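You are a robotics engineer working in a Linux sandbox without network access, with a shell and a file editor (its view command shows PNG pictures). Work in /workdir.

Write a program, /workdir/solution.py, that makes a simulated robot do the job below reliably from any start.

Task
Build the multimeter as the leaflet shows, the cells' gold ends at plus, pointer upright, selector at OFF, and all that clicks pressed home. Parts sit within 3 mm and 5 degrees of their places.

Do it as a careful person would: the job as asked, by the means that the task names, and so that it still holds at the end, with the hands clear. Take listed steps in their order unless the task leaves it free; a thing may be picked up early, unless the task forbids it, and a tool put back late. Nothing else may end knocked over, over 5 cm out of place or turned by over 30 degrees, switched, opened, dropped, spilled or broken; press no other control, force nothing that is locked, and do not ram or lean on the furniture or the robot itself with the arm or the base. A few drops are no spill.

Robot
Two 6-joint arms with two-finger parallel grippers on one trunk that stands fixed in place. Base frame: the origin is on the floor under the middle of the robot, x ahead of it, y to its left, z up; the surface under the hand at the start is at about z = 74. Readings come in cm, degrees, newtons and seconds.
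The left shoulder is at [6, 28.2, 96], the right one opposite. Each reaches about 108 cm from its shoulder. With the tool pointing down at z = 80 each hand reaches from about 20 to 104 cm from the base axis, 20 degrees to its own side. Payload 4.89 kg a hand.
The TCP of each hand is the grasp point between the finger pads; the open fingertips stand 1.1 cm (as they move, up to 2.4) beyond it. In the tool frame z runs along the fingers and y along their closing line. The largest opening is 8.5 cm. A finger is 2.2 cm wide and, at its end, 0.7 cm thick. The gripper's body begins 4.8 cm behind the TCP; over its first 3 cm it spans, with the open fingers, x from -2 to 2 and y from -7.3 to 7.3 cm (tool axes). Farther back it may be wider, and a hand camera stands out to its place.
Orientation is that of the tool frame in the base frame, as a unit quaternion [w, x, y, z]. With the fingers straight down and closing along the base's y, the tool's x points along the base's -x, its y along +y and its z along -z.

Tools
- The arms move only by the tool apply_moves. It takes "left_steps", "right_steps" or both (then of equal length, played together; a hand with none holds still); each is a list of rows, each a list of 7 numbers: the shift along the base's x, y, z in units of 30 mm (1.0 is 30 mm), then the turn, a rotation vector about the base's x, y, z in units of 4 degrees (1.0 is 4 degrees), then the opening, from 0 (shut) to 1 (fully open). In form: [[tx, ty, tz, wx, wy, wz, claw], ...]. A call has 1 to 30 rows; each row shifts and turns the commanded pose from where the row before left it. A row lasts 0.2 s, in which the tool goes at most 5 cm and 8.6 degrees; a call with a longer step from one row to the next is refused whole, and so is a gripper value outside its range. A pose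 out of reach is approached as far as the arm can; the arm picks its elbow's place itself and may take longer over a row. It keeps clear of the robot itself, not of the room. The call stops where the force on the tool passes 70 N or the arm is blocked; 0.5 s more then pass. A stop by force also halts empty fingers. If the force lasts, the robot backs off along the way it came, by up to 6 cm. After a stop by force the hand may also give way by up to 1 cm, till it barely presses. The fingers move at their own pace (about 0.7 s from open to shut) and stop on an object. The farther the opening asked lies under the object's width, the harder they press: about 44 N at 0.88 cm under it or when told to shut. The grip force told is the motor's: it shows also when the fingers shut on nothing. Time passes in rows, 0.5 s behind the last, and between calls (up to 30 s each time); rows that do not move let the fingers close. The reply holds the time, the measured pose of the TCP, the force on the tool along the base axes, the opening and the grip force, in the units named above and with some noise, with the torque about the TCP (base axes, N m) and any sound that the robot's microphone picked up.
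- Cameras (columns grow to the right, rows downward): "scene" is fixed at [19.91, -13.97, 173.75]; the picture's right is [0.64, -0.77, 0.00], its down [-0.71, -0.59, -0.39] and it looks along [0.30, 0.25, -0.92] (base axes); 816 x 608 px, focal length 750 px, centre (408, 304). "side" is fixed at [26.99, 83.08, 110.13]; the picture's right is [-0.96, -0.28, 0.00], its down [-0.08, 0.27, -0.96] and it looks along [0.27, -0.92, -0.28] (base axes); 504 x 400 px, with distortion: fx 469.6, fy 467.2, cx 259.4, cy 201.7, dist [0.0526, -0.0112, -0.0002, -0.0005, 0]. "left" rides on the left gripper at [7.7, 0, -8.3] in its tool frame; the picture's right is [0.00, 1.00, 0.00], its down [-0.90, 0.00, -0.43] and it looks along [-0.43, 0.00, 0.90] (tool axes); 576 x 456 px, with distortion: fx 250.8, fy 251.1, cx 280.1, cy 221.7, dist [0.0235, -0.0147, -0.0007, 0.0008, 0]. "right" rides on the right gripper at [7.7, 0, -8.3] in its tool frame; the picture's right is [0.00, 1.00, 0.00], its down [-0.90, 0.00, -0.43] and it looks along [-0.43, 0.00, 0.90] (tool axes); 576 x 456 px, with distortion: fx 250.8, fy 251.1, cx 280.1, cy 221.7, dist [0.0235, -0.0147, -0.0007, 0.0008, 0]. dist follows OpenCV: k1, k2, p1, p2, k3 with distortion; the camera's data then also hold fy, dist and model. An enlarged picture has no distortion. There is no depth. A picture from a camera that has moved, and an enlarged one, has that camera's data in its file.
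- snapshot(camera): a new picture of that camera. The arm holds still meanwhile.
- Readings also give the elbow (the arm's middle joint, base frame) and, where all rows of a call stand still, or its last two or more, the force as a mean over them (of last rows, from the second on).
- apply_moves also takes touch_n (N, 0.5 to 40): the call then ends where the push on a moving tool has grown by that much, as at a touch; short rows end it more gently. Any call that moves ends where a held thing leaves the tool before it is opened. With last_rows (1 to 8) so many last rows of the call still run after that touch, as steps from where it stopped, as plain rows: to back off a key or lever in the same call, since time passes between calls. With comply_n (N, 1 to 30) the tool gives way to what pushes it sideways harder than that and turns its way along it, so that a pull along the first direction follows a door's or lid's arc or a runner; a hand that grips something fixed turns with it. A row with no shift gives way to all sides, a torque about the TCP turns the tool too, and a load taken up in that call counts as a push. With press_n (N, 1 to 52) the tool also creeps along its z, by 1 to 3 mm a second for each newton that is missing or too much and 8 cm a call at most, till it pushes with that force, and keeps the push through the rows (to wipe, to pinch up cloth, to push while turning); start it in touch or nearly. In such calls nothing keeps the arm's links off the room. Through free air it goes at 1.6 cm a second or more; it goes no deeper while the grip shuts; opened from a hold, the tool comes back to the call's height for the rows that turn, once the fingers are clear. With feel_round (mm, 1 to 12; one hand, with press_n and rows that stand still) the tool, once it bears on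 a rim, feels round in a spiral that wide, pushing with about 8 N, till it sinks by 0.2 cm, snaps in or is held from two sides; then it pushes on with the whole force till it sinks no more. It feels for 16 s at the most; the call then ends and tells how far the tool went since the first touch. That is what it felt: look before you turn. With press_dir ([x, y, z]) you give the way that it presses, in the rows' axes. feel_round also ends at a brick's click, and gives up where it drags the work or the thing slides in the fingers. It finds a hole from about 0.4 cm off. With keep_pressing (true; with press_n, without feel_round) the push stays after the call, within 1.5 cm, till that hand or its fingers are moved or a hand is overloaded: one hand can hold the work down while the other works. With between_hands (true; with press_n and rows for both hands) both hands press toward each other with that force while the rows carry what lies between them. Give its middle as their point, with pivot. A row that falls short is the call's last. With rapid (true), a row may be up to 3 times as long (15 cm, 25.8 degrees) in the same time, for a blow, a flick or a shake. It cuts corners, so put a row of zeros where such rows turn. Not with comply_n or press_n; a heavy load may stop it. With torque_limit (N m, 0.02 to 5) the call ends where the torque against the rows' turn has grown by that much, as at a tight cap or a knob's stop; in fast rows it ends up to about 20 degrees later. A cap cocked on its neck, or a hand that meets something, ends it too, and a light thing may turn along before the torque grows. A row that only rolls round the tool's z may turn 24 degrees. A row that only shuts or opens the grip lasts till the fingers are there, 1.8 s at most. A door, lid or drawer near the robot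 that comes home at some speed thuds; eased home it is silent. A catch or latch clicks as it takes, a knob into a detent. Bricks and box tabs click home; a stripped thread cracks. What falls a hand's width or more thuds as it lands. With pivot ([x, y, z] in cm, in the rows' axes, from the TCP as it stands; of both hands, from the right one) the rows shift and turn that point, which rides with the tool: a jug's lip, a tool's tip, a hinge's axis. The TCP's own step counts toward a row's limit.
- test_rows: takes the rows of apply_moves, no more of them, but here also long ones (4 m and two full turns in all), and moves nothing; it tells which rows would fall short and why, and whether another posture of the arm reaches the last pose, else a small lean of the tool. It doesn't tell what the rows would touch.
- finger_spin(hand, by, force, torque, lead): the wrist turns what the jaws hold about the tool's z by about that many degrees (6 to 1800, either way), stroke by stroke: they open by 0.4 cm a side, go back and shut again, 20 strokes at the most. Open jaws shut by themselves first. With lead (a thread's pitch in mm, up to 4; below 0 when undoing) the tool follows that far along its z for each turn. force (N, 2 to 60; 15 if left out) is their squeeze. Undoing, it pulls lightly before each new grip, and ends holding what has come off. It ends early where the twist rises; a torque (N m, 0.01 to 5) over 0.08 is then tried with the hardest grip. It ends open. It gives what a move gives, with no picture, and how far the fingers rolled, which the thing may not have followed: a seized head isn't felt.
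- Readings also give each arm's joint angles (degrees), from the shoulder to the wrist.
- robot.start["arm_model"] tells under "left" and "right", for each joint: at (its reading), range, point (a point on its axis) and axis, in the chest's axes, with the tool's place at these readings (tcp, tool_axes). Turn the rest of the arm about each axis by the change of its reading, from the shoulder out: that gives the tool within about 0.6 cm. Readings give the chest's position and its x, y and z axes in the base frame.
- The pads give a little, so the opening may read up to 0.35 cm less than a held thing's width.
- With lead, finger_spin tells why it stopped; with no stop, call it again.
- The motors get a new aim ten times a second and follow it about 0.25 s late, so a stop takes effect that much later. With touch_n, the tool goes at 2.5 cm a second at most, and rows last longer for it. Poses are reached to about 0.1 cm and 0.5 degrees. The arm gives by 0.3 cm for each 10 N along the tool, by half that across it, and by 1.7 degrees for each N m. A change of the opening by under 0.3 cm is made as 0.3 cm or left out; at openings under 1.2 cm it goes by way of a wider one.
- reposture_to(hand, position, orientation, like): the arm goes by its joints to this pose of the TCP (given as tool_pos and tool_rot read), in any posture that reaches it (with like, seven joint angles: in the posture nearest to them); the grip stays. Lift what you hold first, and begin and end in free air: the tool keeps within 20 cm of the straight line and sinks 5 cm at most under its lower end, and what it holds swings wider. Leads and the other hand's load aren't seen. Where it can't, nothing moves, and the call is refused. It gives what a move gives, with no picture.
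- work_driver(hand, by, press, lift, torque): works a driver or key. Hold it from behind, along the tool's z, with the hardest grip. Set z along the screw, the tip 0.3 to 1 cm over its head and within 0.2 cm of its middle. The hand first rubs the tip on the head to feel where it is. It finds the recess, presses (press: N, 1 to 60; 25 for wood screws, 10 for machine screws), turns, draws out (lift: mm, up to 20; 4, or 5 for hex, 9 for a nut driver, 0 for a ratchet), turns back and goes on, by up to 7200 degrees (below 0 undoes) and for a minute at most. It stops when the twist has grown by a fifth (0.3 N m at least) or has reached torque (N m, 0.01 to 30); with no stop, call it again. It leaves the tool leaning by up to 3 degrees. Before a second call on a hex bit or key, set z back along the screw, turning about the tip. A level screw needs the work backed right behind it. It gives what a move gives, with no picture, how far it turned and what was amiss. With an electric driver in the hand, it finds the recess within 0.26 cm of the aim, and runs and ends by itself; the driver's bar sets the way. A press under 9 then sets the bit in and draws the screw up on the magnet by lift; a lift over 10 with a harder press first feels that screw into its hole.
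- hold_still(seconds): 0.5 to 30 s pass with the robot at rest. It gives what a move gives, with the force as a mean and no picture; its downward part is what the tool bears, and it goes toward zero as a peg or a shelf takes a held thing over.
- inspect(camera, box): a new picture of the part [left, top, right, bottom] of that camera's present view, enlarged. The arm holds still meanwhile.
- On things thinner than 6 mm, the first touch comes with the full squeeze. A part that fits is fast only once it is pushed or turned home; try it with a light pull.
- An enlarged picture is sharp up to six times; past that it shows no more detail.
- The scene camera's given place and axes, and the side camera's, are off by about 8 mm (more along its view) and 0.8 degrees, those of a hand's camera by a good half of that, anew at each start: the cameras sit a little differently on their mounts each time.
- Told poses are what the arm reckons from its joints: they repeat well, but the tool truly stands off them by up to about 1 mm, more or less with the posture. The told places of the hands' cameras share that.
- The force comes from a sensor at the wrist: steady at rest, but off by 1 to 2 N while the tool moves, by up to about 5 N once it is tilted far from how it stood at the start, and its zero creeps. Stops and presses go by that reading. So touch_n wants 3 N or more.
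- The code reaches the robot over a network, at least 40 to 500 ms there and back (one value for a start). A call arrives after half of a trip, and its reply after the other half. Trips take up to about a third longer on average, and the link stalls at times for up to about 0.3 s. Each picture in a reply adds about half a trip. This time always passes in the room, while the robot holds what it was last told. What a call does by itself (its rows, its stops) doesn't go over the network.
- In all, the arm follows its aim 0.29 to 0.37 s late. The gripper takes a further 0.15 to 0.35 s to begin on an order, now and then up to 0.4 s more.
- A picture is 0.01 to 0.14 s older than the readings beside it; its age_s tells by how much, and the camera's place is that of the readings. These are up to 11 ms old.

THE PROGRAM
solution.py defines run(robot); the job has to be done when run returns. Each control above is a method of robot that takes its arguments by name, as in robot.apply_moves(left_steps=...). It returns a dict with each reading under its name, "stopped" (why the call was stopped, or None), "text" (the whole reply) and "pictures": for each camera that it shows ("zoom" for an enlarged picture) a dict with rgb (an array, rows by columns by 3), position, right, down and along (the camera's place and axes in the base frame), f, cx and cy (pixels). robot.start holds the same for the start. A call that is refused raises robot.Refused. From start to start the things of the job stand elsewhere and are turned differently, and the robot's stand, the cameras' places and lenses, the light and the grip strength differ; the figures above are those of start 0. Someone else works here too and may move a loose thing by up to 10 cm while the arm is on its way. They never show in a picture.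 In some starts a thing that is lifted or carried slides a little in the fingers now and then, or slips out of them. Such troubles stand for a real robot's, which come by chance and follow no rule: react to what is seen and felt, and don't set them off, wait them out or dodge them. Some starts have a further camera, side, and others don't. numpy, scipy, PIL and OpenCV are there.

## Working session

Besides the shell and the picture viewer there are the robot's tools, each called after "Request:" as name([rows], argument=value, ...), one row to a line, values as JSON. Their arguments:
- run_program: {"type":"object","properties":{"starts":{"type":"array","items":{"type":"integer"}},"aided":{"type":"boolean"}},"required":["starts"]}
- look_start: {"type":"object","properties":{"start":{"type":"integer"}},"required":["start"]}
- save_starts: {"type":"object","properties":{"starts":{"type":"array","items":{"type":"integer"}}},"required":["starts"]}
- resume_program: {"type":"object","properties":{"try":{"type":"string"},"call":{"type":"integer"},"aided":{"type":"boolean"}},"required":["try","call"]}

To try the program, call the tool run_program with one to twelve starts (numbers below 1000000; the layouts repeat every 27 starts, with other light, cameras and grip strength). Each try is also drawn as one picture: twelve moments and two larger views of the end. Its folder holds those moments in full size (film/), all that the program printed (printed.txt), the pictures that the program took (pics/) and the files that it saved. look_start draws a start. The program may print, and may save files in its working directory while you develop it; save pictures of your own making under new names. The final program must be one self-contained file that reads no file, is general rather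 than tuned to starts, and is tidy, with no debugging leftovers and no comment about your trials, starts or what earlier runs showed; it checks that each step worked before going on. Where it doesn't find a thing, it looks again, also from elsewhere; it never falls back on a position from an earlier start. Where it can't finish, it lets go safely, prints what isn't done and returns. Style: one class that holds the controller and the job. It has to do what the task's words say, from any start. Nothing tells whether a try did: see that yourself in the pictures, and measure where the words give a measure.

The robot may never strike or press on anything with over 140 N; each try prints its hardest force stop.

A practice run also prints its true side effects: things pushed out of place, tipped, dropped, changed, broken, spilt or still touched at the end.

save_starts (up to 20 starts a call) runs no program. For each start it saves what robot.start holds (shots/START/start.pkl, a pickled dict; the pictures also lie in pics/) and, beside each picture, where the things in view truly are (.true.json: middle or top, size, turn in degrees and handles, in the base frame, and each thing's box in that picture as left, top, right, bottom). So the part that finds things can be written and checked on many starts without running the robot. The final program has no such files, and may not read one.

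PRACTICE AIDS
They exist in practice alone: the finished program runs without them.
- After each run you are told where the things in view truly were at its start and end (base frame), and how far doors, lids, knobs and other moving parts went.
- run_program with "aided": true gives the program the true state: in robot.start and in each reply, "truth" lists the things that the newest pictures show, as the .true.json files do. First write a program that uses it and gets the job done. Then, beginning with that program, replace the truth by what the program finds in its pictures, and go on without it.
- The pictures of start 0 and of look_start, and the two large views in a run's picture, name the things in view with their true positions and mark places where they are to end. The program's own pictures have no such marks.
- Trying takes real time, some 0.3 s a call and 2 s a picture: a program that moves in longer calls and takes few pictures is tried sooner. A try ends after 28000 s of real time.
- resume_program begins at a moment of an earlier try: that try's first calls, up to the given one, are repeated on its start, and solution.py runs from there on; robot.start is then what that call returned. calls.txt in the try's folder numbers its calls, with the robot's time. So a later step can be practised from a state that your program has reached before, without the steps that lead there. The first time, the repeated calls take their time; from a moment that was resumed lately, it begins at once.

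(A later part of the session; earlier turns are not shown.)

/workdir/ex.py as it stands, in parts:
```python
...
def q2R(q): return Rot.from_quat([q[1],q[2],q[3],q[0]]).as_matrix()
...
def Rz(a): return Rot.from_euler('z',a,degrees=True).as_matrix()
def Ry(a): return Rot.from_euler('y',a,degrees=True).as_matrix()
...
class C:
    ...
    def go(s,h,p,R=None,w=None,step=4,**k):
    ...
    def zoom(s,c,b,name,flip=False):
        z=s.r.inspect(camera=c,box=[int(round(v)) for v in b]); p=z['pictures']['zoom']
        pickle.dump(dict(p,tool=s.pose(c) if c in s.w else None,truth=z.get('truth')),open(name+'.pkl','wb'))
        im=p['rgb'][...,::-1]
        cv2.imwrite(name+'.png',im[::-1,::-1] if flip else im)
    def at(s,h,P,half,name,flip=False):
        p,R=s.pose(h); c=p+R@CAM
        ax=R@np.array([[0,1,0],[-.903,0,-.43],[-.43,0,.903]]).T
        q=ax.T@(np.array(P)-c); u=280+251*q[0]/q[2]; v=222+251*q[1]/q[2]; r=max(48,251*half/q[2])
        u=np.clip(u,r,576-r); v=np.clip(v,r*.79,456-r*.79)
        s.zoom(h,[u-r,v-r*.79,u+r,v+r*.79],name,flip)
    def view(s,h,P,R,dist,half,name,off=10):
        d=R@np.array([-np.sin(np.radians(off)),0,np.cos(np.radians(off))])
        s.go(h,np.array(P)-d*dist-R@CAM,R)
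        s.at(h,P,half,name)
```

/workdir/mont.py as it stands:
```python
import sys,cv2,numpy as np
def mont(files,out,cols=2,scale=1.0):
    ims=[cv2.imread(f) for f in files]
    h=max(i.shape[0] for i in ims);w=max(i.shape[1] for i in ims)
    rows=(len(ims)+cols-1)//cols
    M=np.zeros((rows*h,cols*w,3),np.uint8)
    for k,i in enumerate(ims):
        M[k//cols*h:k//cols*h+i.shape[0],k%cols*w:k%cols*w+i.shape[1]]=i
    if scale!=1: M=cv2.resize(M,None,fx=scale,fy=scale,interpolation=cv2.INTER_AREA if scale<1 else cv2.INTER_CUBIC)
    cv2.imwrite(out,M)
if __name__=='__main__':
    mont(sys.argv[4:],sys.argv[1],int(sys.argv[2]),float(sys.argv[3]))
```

Request:
run_program(starts=[4], aided=true)

```text
start 4: the program ran to its end; ended at 47 s after 48 calls; force stops 0; side effects: none; picture: runs/005_start4/film.png
truly, at the start (base frame, cm): meter case middle [49.1, -1.0, 76.3], turned -90.0 degrees; block battery middle [45.1, 12.1, 76.2], turned 87.0 degrees; switch rotor middle [56.8, -26.9, 75.5], turned -10.0 degrees; scale plate middle [51.8, 24.5, 76.3], turned -90.0 degrees; round cell middle [30.3, 17.7, 75.6], turned 157.0 degrees; round cell middle [31.4, 15.4, 75.8], turned -2.0 degrees; battery cover middle [58.6, 15.0, 77.0], turned -95.0 degrees; range board middle [44.4, 24.5, 77.8], turned -90.0 degrees; meter fuse middle [31.0, 2.6, 75.2], turned 96.0 degrees; buzzer middle [45.2, -25.4, 75.6], turned 69.0 degrees; zero trimmer middle [27.9, -29.4, 74.7], turned 136.0 degrees; range panel middle [48.1, -16.0, 76.5], turned -93.0 degrees; range selector middle [51.8, -26.8, 75.9], turned -156.0 degrees; zero wheel middle [31.0, -5.3, 75.6], turned 129.0 degrees; red jack middle [34.6, -30.8, 75.6], turned -159.0 degrees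; black jack middle [61.3, -31.3, 75.6], turned 179.0 degrees
truly, at the end (base frame, cm): meter case middle [49.1, -1.0, 76.3], turned -90.0 degrees; block battery middle [45.1, 12.1, 76.2], turned 87.0 degrees; switch rotor middle [56.8, -26.9, 75.5], turned -10.0 degrees; scale plate middle [51.8, 24.5, 76.3], turned -90.0 degrees; round cell middle [30.3, 17.7, 75.6], turned 157.0 degrees; round cell middle [31.4, 15.4, 75.8], turned -2.0 degrees; battery cover middle [58.6, 15.0, 77.0], turned -95.0 degrees; range board middle [44.4, 24.5, 77.8], turned -90.0 degrees; meter fuse middle [31.0, 2.6, 75.2], turned 96.0 degrees; buzzer middle [45.2, -25.4, 75.6], turned 69.0 degrees; zero trimmer middle [27.9, -29.4, 74.7], turned 136.0 degrees; range panel middle [48.1, -16.0, 76.5], turned -93.0 degrees; range selector middle [51.8, -26.8, 75.9], turned -156.0 degrees; zero wheel middle [31.0, -5.3, 75.6], turned 129.0 degrees; red jack middle [34.6, -30.8, 75.6], turned -159.0 degrees; black jack middle [61.3, -31.3, 75.6], turned 179.0 degrees
```

```bash
cd /workdir; R=runs/005_start4; python3 mont.py v/a.png 3 1 $R/z1[1-5].png $R/all.png; python3 mont.py v/b.png 3 1 $R/case_*.png; python3 mont.py v/c.png 3 1 $R/{case0,case1,case2,board0,board1,board2}.png;  python3 mont.py v/d.png 3 1 $R/{scale0,panel0,win0,win1,cover0}.png
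```

```text
(no output)
```

View /workdir/v/a.png

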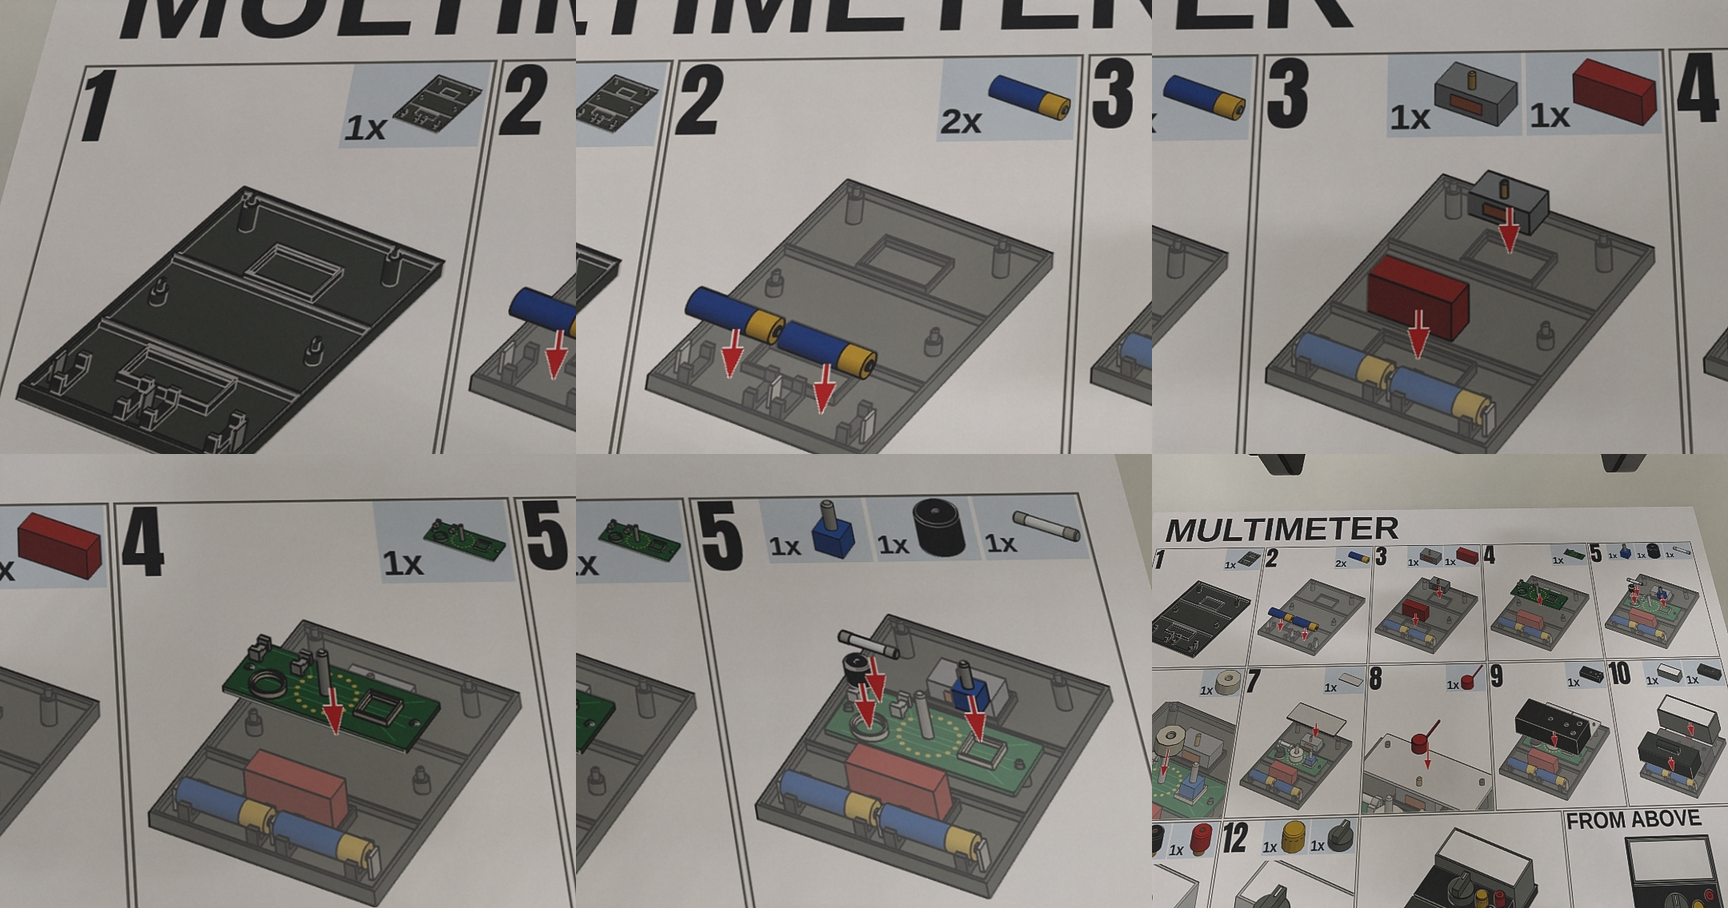

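View /workdir/v/c.png

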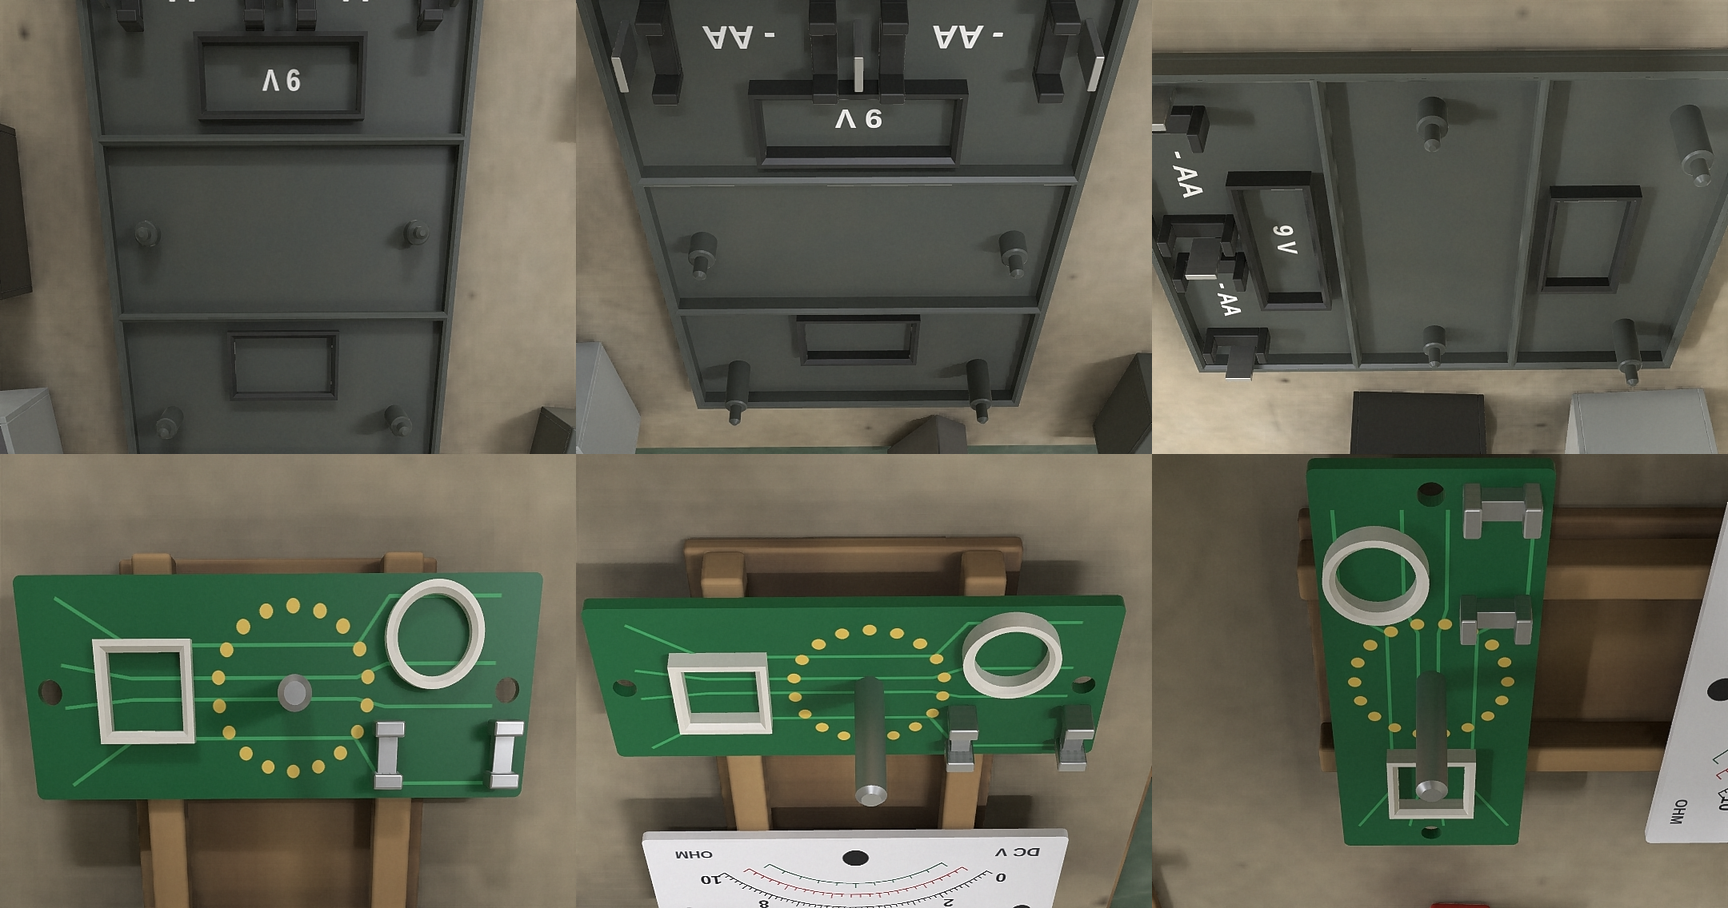

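View /workdir/v/d.png

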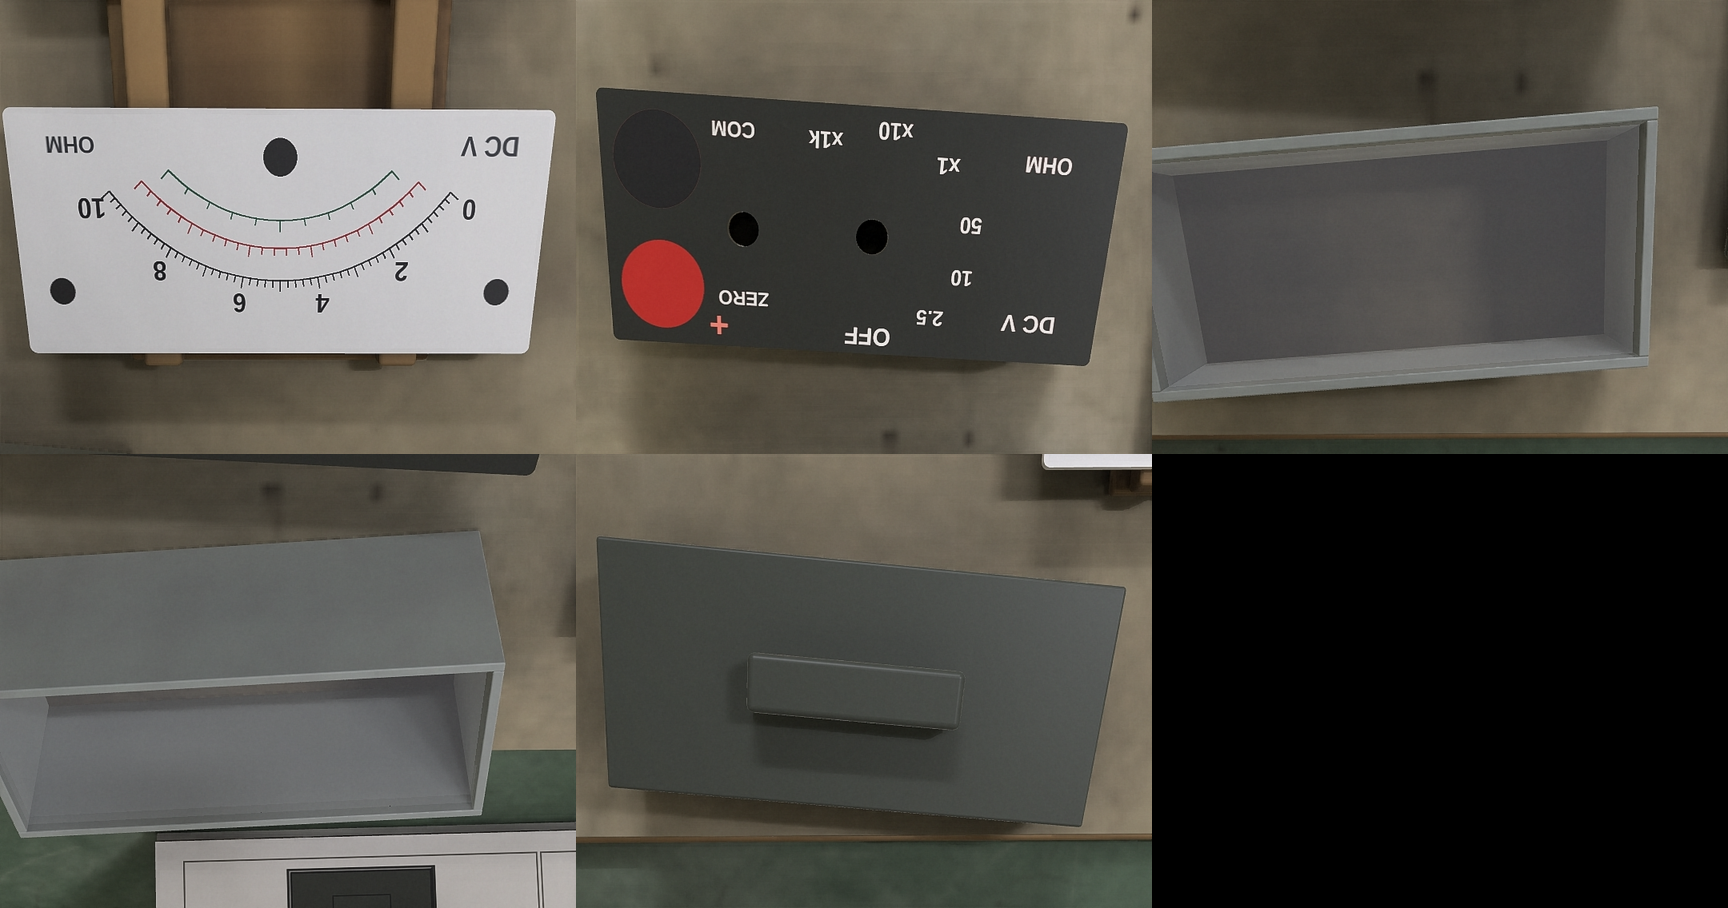

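```bash
cd /workdir; cat ex.py > solution.py; cat >> solution.py <<'E'
def run(robot):
    c=C(robot)
    c.go('right',[55,-40,108],D)
    c.go('left',[50,10,103],D)
    T={t['name'].split()[-1] if 'jack' not in t['name'] else t['name'][:3]:t['centre'] for t in robot.start['truth']}
    T['mov']=[62.2,0,75.8]; T['ptr']=[30,12,75.3]; T['fixL']=[35,19,75.5]; T['fixR']=[35,-22,75.5]
    for k,(yaw,tilt) in enumerate(((0,0),(0,-40),(-90,-40))):
      for n in ('mov','battery','cell','ptr','fixL','fuse','wheel','fixR','red','trimmer','buzzer','selector','rotor','bla'):
        if k==2 and n in('battery',): continue
        c.view('left',T[n],Rz(yaw)@Ry(tilt)@D,20 if k==0 else 22,8 if 'fix' in n else 2.5,'%s%d'%(n,k),0 if k==0 else 15)
E
```

```text
(no output)
```

Request:
run_program(starts=[4], aided=true)

```text
start 4: the program ran to its end; ended at 84 s after 84 calls; force stops 0; side effects: none; picture: runs/006_start4/film.png
truly, at the start (base frame, cm): meter case middle [49.1, -1.0, 76.3], turned -90.0 degrees; block battery middle [45.1, 12.1, 76.2], turned 87.0 degrees; switch rotor middle [56.8, -26.9, 75.5], turned -10.0 degrees; scale plate middle [51.8, 24.5, 76.3], turned -90.0 degrees; round cell middle [30.3, 17.7, 75.6], turned 157.0 degrees; round cell middle [31.4, 15.4, 75.8], turned -2.0 degrees; battery cover middle [58.6, 15.0, 77.0], turned -95.0 degrees; range board middle [44.4, 24.5, 77.8], turned -90.0 degrees; meter fuse middle [31.0, 2.6, 75.2], turned 96.0 degrees; buzzer middle [45.2, -25.4, 75.6], turned 69.0 degrees; zero trimmer middle [27.9, -29.4, 74.7], turned 136.0 degrees; range panel middle [48.1, -16.0, 76.5], turned -93.0 degrees; range selector middle [51.8, -26.8, 75.9], turned -156.0 degrees; zero wheel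 middle [31.0, -5.3, 75.6], turned 129.0 degrees; red jack middle [34.6, -30.8, 75.6], turned -159.0 degrees; black jack middle [61.3, -31.3, 75.6], turned 179.0 degrees
truly, at the end (base frame, cm): meter case middle [49.1, -1.0, 76.3], turned -90.0 degrees; block battery middle [45.1, 12.1, 76.2], turned 87.0 degrees; switch rotor middle [56.8, -26.9, 75.5], turned -10.0 degrees; scale plate middle [51.8, 24.5, 76.3], turned -90.0 degrees; round cell middle [30.3, 17.7, 75.6], turned 157.0 degrees; round cell middle [31.4, 15.4, 75.8], turned -2.0 degrees; battery cover middle [58.6, 15.0, 77.0], turned -95.0 degrees; range board middle [44.4, 24.5, 77.8], turned -90.0 degrees; meter fuse middle [31.0, 2.6, 75.2], turned 96.0 degrees; buzzer middle [45.2, -25.4, 75.6], turned 69.0 degrees; zero trimmer middle [27.9, -29.4, 74.7], turned 136.0 degrees; range panel middle [48.1, -16.0, 76.5], turned -93.0 degrees; range selector middle [51.8, -26.8, 75.9], turned -156.0 degrees; zero wheel middle [31.0, -5.3, 75.6], turned 129.0 degrees; red jack middle [34.6, -30.8, 75.6], turned -159.0 degrees; black jack middle [61.3, -31.3, 75.6], turned 179.0 degrees
```

Request:
look_start(start=23)

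```text
t: 0.0
left_tool_pos: [61.08, 35.34, 109.0]
left_tool_rot: [0.0, 0.0, 1.0, 0.0]
left_contact_force: [0.0, 0.0, 0.0]
left_wrist_torque: [0.0, 0.0, 0.0]
left_width: 8.53
left_finger_force: 0.0
left_joint angles: [-7.1, 6.7, 0.0, 90.7, 97.4, 90.0, -7.1]
left_elbow: [11.0, 41.91, 138.22]
right_tool_pos: [57.19, -17.35, 105.35]
right_tool_rot: [0.0, 0.0, 1.0, 0.0]
right_contact_force: [0.0, 0.0, 0.0]
right_wrist_torque: [0.0, 0.0, 0.0]
right_width: 8.53
right_finger_force: 0.1
right_joint angles: [12.1, 9.4, 0.0, 93.0, 102.4, 90.0, 12.1]
right_elbow: [12.6, -39.9, 137.89]
chest position: [0.0, 0.02, 96.01]
chest axes: [[1.0, 0.0, 0.0], [0.0, 1.0, 0.0], [0.0, 0.0, 1.0]]
pictures: runs/007_start23/pics/000_scene.png, runs/007_start23/pics/000_right.png, runs/007_start23/pics/000_left.png, runs/007_start23/pics/000_side.png
```

```bash
cd /workdir; R=runs/006_start4; python3 mont.py v/a.png 4 0.75 $R/{mov,ptr,fixL,fixR}0.png $R/{mov,ptr,fixL,fixR}1.png $R/{mov,ptr,fixL,fixR}2.png;  python3 mont.py v/b.png 5 0.6 $R/{fuse,wheel,red,trimmer,buzzer}0.png $R/{fuse,wheel,red,trimmer,buzzer}1.png $R/{fuse,wheel,red,trimmer,buzzer}2.png $R/{selector,rotor,bla,cell,battery}0.png $R/{selector,rotor,bla,cell,battery}1.png
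```

```text
(no output)
```

View /workdir/v/a.png

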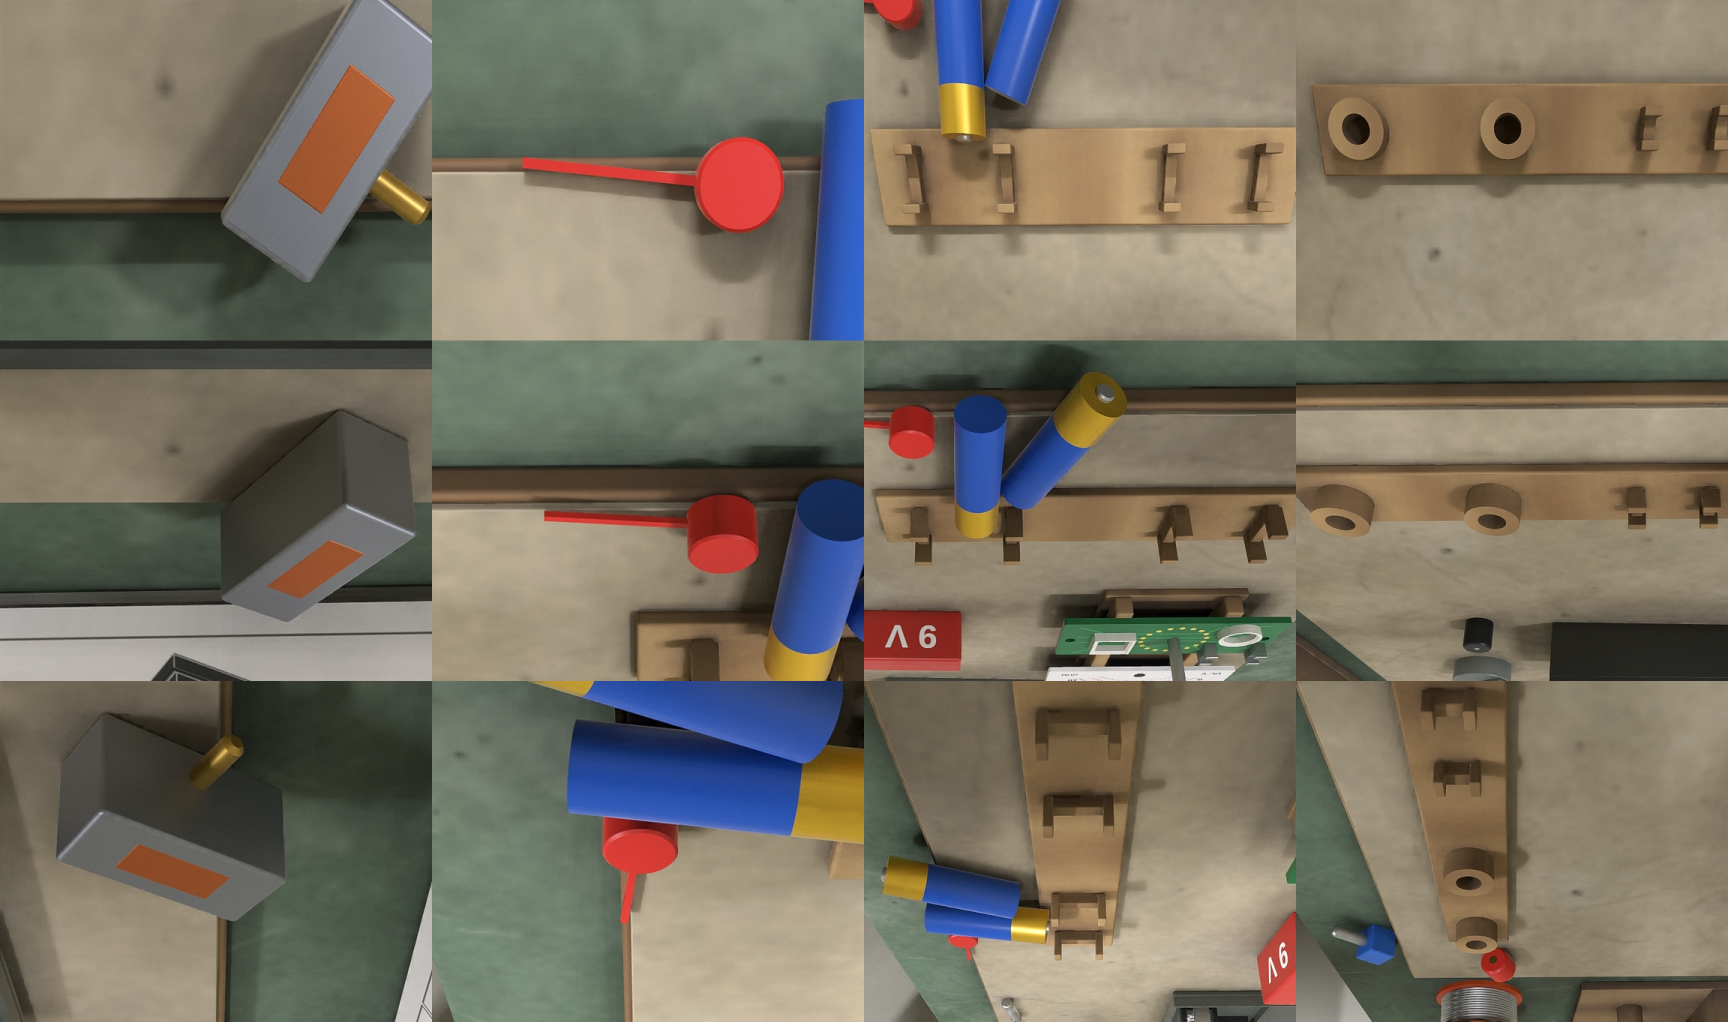

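View /workdir/v/b.png

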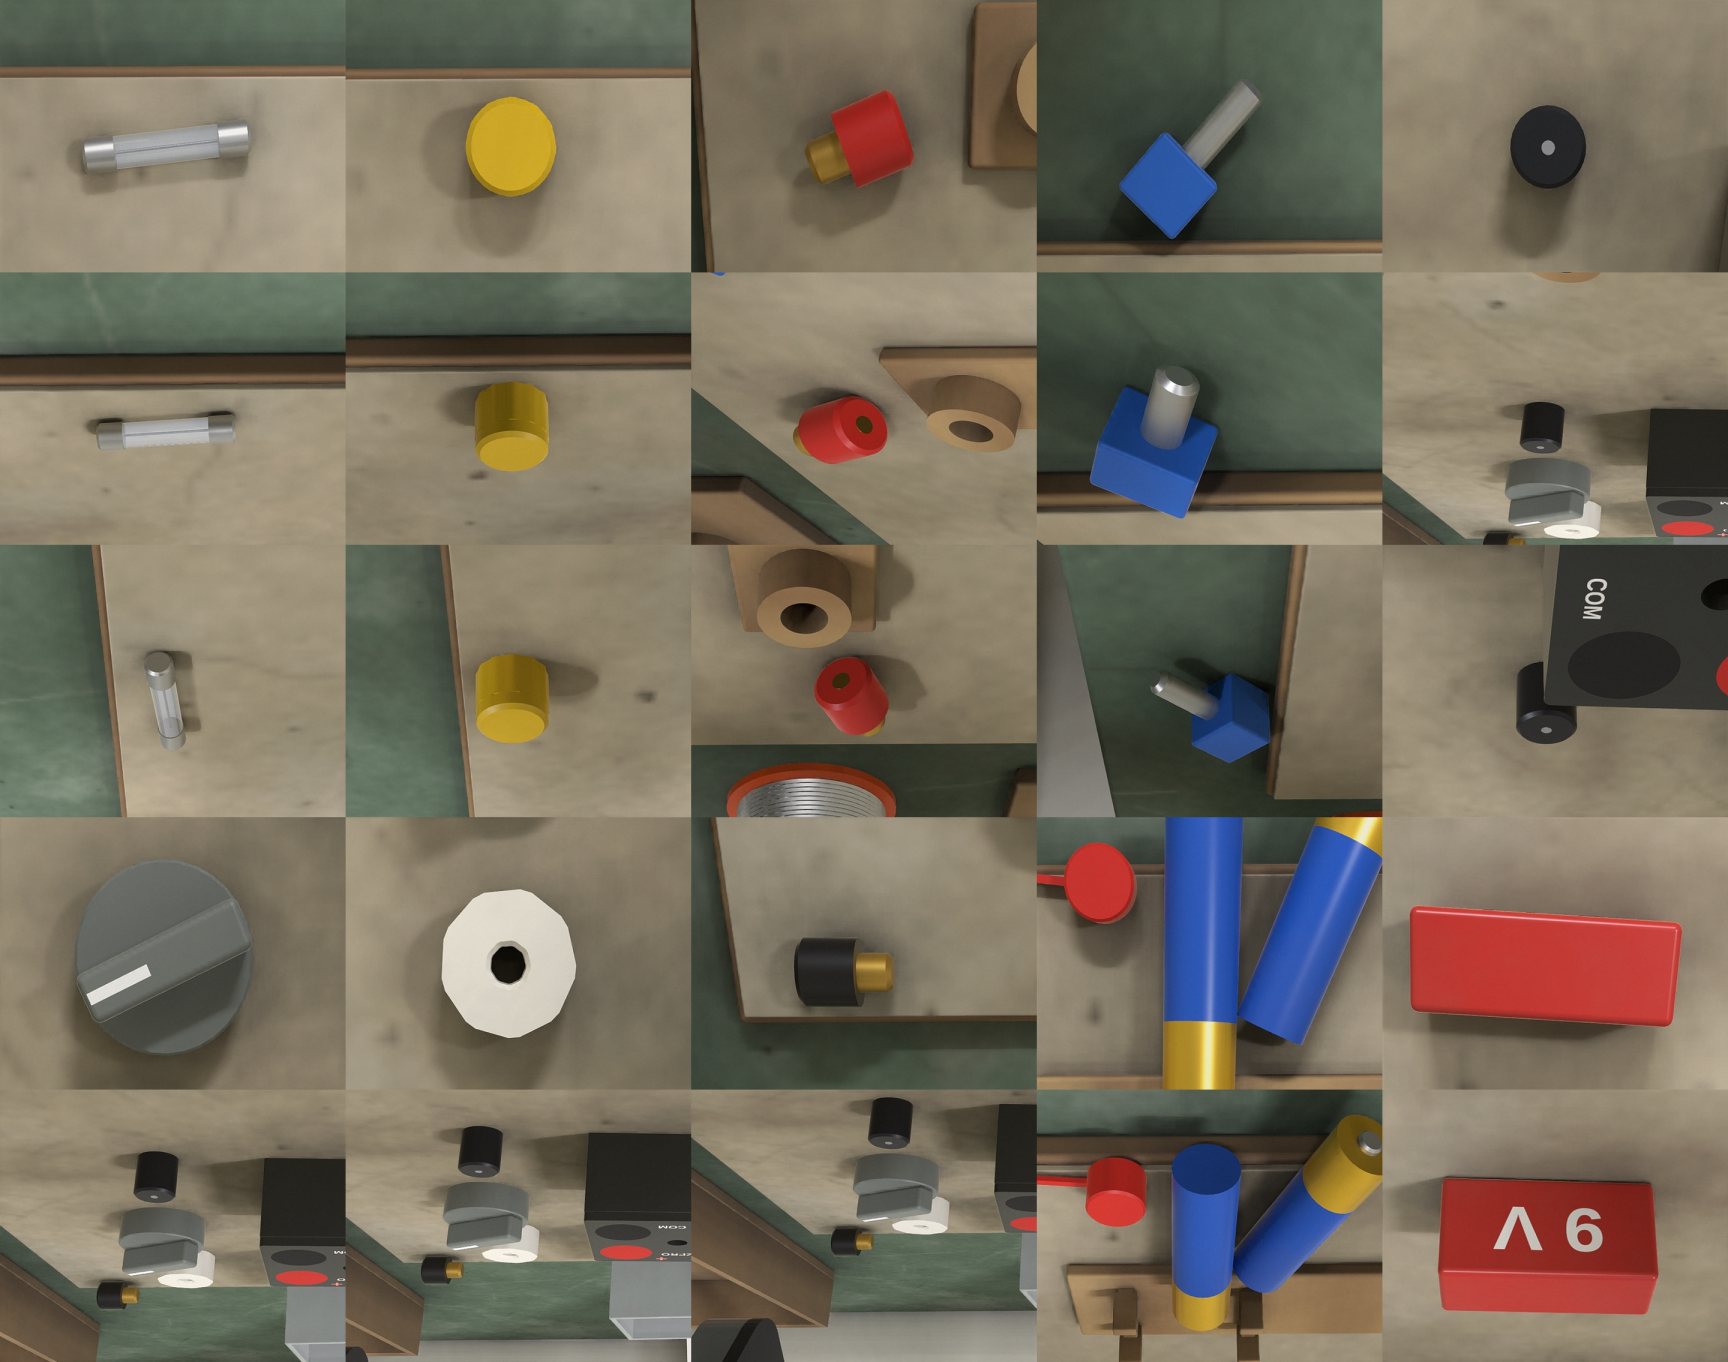

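View /workdir/runs/007_start23/pics/000_scene.png

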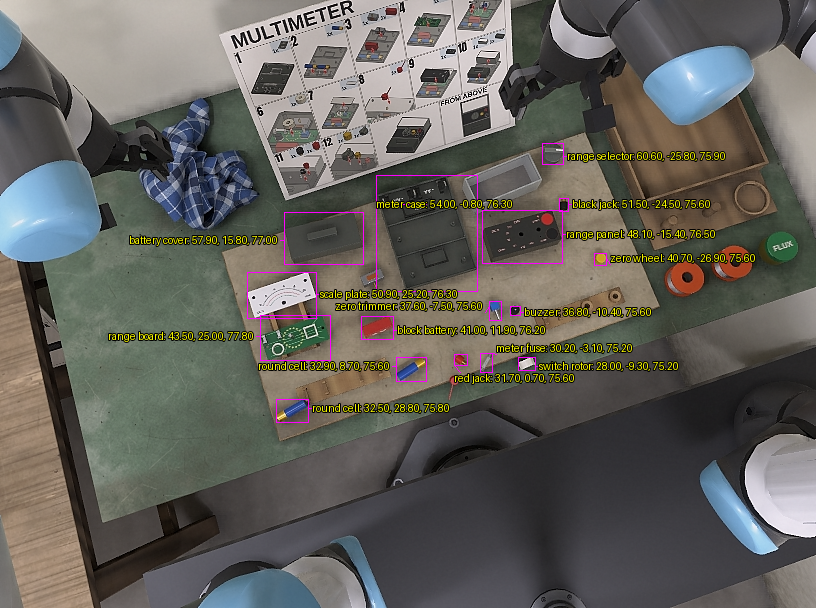

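```bash
cd /workdir; cat > camv.py <<'E'
import pickle,numpy as np
from ex import *
for s in range(40):
    S=pickle.load(open(f'shots/{s}/start.pkl','rb'))
    o=f'{s:2d} '
    for h in ('left','right'):
        p=S['pictures'][h]; R=q2R(S[h+'_tool_rot']); t=np.array(S[h+'_tool_pos'])
        o+=f"{np.round(t)} {np.round(R.T@(p['position']-t),1)} al{np.round(R.T@p['along'],2)} " 
        if h=='left': o+=f"r{np.round(R.T@p['right'],2)} f{p['f']:.0f} {p['rgb'].shape[:2]} {p.get('model')} | "
    print(o, np.round(S['pictures']['scene']['position']), S['chest position'][2], 'side' in S['pictures'])
E
python3 camv.py | cut -c1-230
```

```text
 0 [ 53.  28. 105.] [ 7.7 -0.  -8.4] al[-0.43 -0.    0.9 ] r[-0.  1.  0.] f251 (456, 576) radial | [ 63. -19. 108.] [ 7.7 -0.  -8.3] al[-0.43 -0.    0.9 ]  [ 20. -14. 174.] 96.01 True
 1 [66. 23. 99.] [ 7.7  0.1 -8.4] al[-0.43 -0.    0.9 ] r[-0.  1.  0.] f251 (456, 576) radial | [ 51. -35.  99.] [ 7.6 -0.  -8.3] al[-0.43 -0.    0.9 ]  [ 18.  -2. 179.] 95.99 True
 2 [ 68.  34. 106.] [ 7.7  0.  -8.4] al[-0.43 -0.    0.9 ] r[-0.  1.  0.] f251 (456, 576) radial | [ 52. -22. 104.] [ 7.7  0.1 -8.3] al[-0.43 -0.    0.9 ]  [ 25.   3. 176.] 96.01 True
 3 [ 67.  32. 107.] [ 7.7 -0.  -8.4] al[-0.43 -0.    0.9 ] r[-0.  1.  0.] f251 (456, 576) radial | [ 52. -21. 105.] [ 7.8  0.  -8.3] al[-0.43 -0.    0.9 ]  [ 17.  79. 140.] 95.99 True
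 4 [ 66.  31. 104.] [ 7.7 -0.  -8.4] al[-0.43 -0.    0.9 ] r[0. 1. 0.] f251 (456, 576) radial | [ 65. -27. 102.] [ 7.8  0.  -8.3] al[-0.43  0.    0.9 ]  [ 24. -12. 179.] 96.01 True
 5 [ 61.  21. 100.] [ 7.8 -0.  -8.4] al[-0.43  0.    0.9 ] r[0. 1. 0.] f251 (456, 576) radial | [ 67. -32. 105.] [ 7.8  0.  -8.3] al[-0.43 -0.    0.9 ]  [ 26.   7. 178.] 96.01 True
 6 [ 52.  21. 107.] [ 7.7  0.  -8.4] al[-0.43  0.    0.9 ] r[-0.  1. -0.] f251 (456, 576) radial | [ 54. -26. 106.] [ 7.6  0.1 -8.3] al[-0.43  0.    0.9 ]  [ 14.   8. 175.] 95.99 True
 7 [61. 35. 99.] [ 7.7 -0.1 -8.4] al[-0.43 -0.    0.9 ] r[-0.  1.  0.] f251 (456, 576) radial | [ 56. -24. 107.] [ 7.7 -0.1 -8.3] al[-0.43 -0.    0.9 ]  [ 12.   5. 177.] 96.01 True
 8 [ 52.  20. 101.] [ 7.7 -0.  -8.4] al[-0.43  0.    0.9 ] r[0. 1. 0.] f251 (456, 576) radial | [ 64. -22. 102.] [ 7.6 -0.1 -8.3] al[-0.43  0.    0.9 ]  [ -2.  -4. 170.] 95.99 True
 9 [ 57.  28. 105.] [ 7.7 -0.1 -8.4] al[-0.43 -0.    0.9 ] r[-0.  1.  0.] f251 (456, 576) radial | [ 65. -24.  99.] [ 7.8 -0.1 -8.3] al[-0.43 -0.    0.9 ]  [ -1.   6. 176.] 96.01 True
10 [ 61.  18. 102.] [ 7.7 -0.  -8.4] al[-0.43  0.    0.9 ] r[ 0.  1. -0.] f251 (456, 576) radial | [ 57. -31. 105.] [ 7.8  0.  -8.3] al[-0.43  0.    0.9 ]  [ 11.  -5. 176.] 96.0 True
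11 [ 61.  29. 106.] [ 7.7  0.1 -8.5] al[-0.43 -0.    0.9 ] r[-0.  1.  0.] f251 (456, 576) radial | [ 71. -25.  98.] [ 7.6  0.1 -8.3] al[-0.43 -0.    0.9 ]  [ 23.   2. 178.] 96.0 True
12 [ 61.  40. 102.] [ 7.6 -0.  -8.4] al[-0.43 -0.    0.9 ] r[-0.  1. -0.] f251 (456, 576) radial | [ 55. -23. 109.] [ 7.8 -0.1 -8.3] al[-0.43 -0.    0.9 ]  [  8.  11. 177.] 96.01 True
13 [ 64.  19. 101.] [ 7.7 -0.  -8.4] al[-0.43 -0.    0.9 ] r[-0.  1.  0.] f251 (456, 576) radial | [ 70. -26. 100.] [ 7.7 -0.  -8.3] al[-0.43 -0.    0.9 ]  [ 22.  -4. 177.] 96.0 True
14 [ 55.  10. 102.] [ 7.6  0.1 -8.4] al[-0.43 -0.    0.9 ] r[-0.  1. -0.] f251 (456, 576) radial | [ 60. -34. 100.] [ 7.6 -0.  -8.3] al[-0.43  0.    0.9 ]  [ 13. -10. 177.] 96.01 True
15 [ 54.  13. 101.] [ 7.6  0.  -8.4] al[-0.43 -0.    0.9 ] r[0. 1. 0.] f251 (456, 576) radial | [ 63. -36. 104.] [ 7.6 -0.1 -8.3] al[-0.43  0.    0.9 ]  [ 18. -24. 174.] 96.0 True
16 [ 53.  19. 105.] [ 7.7  0.  -8.4] al[-0.43 -0.    0.9 ] r[-0.  1.  0.] f251 (456, 576) radial | [ 60. -20. 102.] [ 7.6  0.  -8.3] al[-0.43 -0.    0.9 ]  [ 20.  -6. 176.] 96.01 True
17 [ 60.  18. 104.] [ 7.7 -0.  -8.4] al[-0.43 -0.    0.9 ] r[-0.  1. -0.] f251 (456, 576) radial | [ 59. -38. 104.] [ 7.7 -0.1 -8.3] al[-0.43 -0.    0.9 ]  [ 17. -25. 173.] 96.0 True
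18 [ 48.  36. 103.] [ 7.7 -0.  -8.4] al[-0.43  0.    0.9 ] r[0. 1. 0.] f251 (456, 576) radial | [ 60.  -8. 100.] [ 7.8 -0.  -8.3] al[-0.43  0.    0.9 ]  [ 18. -11. 174.] 95.98 True
19 [ 64.  37. 106.] [ 7.6  0.  -8.4] al[-0.43 -0.    0.9 ] r[-0.  1.  0.] f251 (456, 576) radial | [ 60. -11. 105.] [ 7.6  0.  -8.3] al[-0.43 -0.    0.9 ]  [ 12.   3. 174.] 96.01 True
20 [56. 25. 99.] [ 7.8  0.  -8.4] al[-0.43 -0.    0.9 ] r[-0.  1.  0.] f251 (456, 576) radial | [ 61. -24. 106.] [ 7.7  0.1 -8.3] al[-0.43 -0.    0.9 ]  [ 19.  -8. 179.] 95.99 True
21 [ 61.  29. 103.] [ 7.6  0.  -8.4] al[-0.43 -0.    0.9 ] r[0. 1. 0.] f251 (456, 576) radial | [ 70. -23. 102.] [ 7.6  0.  -8.3] al[-0.43  0.    0.9 ]  [  7.   1. 177.] 95.98 True
22 [ 60.  17. 102.] [ 7.7  0.  -8.4] al[-0.43 -0.    0.9 ] r[0. 1. 0.] f251 (456, 576) radial | [ 49. -27. 109.] [ 7.7  0.1 -8.3] al[-0.43 -0.    0.9 ]  [ 16.   7. 180.] 96.01 True
23 [ 61.  35. 109.] [ 7.7 -0.  -8.4] al[-0.43 -0.    0.9 ] r[0. 1. 0.] f251 (456, 576) radial | [ 57. -17. 105.] [ 7.8  0.  -8.3] al[-0.43 -0.    0.9 ]  [ 25.  14. 179.] 96.01 True
24 [ 67.  36. 104.] [ 7.7 -0.1 -8.4] al[-0.43 -0.    0.9 ] r[-0.  1.  0.] f251 (456, 576) radial | [ 60. -29. 104.] [ 7.8 -0.  -8.3] al[-0.43 -0.    0.9 ]  [ 15.   2. 184.] 96.0 True
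25 [56. 24. 99.] [ 7.6  0.  -8.4] al[-0.43 -0.    0.9 ] r[-0.  1.  0.] f251 (456, 576) radial | [ 67. -33. 100.] [ 7.6 -0.  -8.2] al[-0.43 -0.    0.9 ]  [ 24.  -6. 181.] 96.0 True
26 [ 55.  26. 108.] [ 7.7 -0.  -8.4] al[-0.43 -0.    0.9 ] r[0. 1. 0.] f251 (456, 576) radial | [ 65. -24. 107.] [ 7.8 -0.1 -8.3] al[-0.43 -0.    0.9 ]  [ 35.  -3. 178.] 95.99 True
27 [ 64.  36. 100.] [ 7.7  0.1 -8.4] al[-0.43  0.    0.9 ] r[0. 1. 0.] f251 (456, 576) radial | [ 55. -12. 107.] [ 7.6  0.  -8.1] al[-0.43  0.    0.9 ]  [ 14.   8. 172.] 95.99 True
28 [ 65.  13. 101.] [ 7.7 -0.  -8.4] al[-0.43 -0.    0.9 ] r[0. 1. 0.] f251 (456, 576) radial | [ 60. -30. 109.] [ 7.8  0.  -8.3] al[-0.43  0.    0.9 ]  [ 14. -10. 178.] 95.99 True
29 [63. 33. 99.] [ 7.7 -0.1 -8.4] al[-0.43 -0.    0.9 ] r[-0.  1.  0.] f251 (456, 576) radial | [ 69. -26. 100.] [ 7.7 -0.1 -8.3] al[-0.43 -0.    0.9 ]  [ 20.  -7. 173.] 96.01 True
30 [ 54.  27. 103.] [ 7.6  0.1 -8.4] al[-0.43  0.    0.9 ] r[-0.  1. -0.] f251 (456, 576) radial | [ 54. -15. 104.] [ 7.6 -0.1 -8.3] al[-0.43 -0.    0.9 ]  [  8.  18. 174.] 96.0 True
31 [ 67.  24. 106.] [ 7.6  0.1 -8.4] al[-0.43  0.    0.9 ] r[ 0.  1. -0.] f251 (456, 576) radial | [ 53. -17. 108.] [ 7.6  0.  -8.3] al[-0.43  0.    0.9 ]  [ 13.  -1. 177.] 96.0 True
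32 [ 57.  18. 104.] [ 7.8  0.  -8.4] al[-0.43 -0.    0.9 ] r[-0.  1.  0.] f251 (456, 576) radial | [ 54. -16. 104.] [ 7.8  0.  -8.3] al[-0.43 -0.    0.9 ]  [ 16.  19. 173.] 96.02 True
33 [ 57.  17. 106.] [ 7.7  0.1 -8.4] al[-0.43 -0.    0.9 ] r[-0.  1.  0.] f251 (456, 576) radial | [ 54. -33. 102.] [ 7.6  0.  -8.3] al[-0.43 -0.    0.9 ]  [ 24.   1. 177.] 96.0 True
34 [ 52.  21. 108.] [ 7.7 -0.  -8.4] al[-0.43 -0.    0.9 ] r[0. 1. 0.] f251 (456, 576) radial | [ 59. -21. 102.] [ 7.7  0.1 -8.3] al[-0.43 -0.    0.9 ]  [ 15.   0. 177.] 96.0 True
35 [ 52.  22. 108.] [ 7.7  0.1 -8.4] al[-0.43  0.    0.9 ] r[ 0.  1. -0.] f251 (456, 576) radial | [ 57. -21.  99.] [ 7.6  0.  -8.3] al[-0.43  0.    0.9 ]  [ -2.  -5. 170.] 95.99 True
36 [ 58.  24. 103.] [ 7.7 -0.  -8.4] al[-0.43 -0.    0.9 ] r[0. 1. 0.] f251 (456, 576) radial | [ 61. -31. 106.] [ 7.8  0.  -8.3] al[-0.43  0.    0.9 ]  [ 12.  -2. 180.] 96.0 True
37 [ 63.  26. 105.] [ 7.7 -0.1 -8.4] al[-0.43  0.    0.9 ] r[ 0.  1. -0.] f251 (456, 576) radial | [ 58. -27. 108.] [ 7.7 -0.1 -8.3] al[-0.43  0.    0.9 ]  [ 12. -16. 175.] 96.0 True
38 [ 56.  24. 101.] [ 7.7 -0.  -8.4] al[-0.43 -0.    0.9 ] r[0. 1. 0.] f251 (456, 576) radial | [ 59. -19. 109.] [ 7.7 -0.1 -8.3] al[-0.43  0.    0.9 ]  [ 16. -21. 174.] 95.99 True
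39 [54. 26. 99.] [ 7.7 -0.  -8.4] al[-0.43 -0.    0.9 ] r[-0.  1.  0.] f251 (456, 576) radial | [ 53. -17. 102.] [ 7.7 -0.1 -8.3] al[-0.43 -0.    0.9 ]  [  3.  -4. 170.] 96.0 True
```

```bash
cd /workdir; cat ex.py > solution.py; cat >> solution.py <<'E'
def run(robot):
    c=C(robot)
    c.go('left',[40,25,100],D)
    c.go('right',[40,-15,92],D)
    for w in (1,.6,.3,.16,0):
        c.go('right',[40,-15,92],D,w); c.last=robot.hold_still(seconds=0.6)
        print(w,c.last['right_width'],c.last['right_tool_pos'],c.last['right_tool_rot'],c.last['right_finger_force'])
        if w in (1,0): c.zoom('right',[70,200,500,456],'fa%d'%(w*100))
        x=w*4.25*251/13.5
        c.zoom('right',[280-x-60,230,280-x+60,325],'fl%d'%(w*100))
        c.zoom('right',[280+x-60,230,280+x+60,325],'fr%d'%(w*100))
    # left looks sideways at the right hand
    R=Rz(-90)@Ry(-64.5)@D
    c.go('left',[40,25,100],Rz(-90)@D)
    c.go('left',[40,8,99],R)
    print(c.last['text'])
    for w in (0,.16,.5,1):
        c.go('right',[40,-15,92],D,w); c.last=robot.hold_still(seconds=0.6)
        print(w,c.last['right_width'],c.last['right_tool_pos'],c.last['right_tool_rot'])
        c.at('left',[38,-15,98],13,'sa%d'%(w*100))
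        c.at('left',[40,-15,92],4,'sb%d'%(w*100))
    for w in (0,.16,.5,1):
        c.go('right',[40,-15,92],Rz(90)@D,w); c.last=robot.hold_still(seconds=0.6)
        print(w,c.last['right_width'],c.last['right_tool_pos'],c.last['right_tool_rot'])
        c.at('left',[40,-15,98],13,'sc%d'%(w*100))
        c.at('left',[40,-15,92],6,'sd%d'%(w*100))
    c.go('right',[40,-15,92],D,0)
    robot.snapshot(camera='left')
    print(c.last['text'])
E
```

```text
(no output)
```

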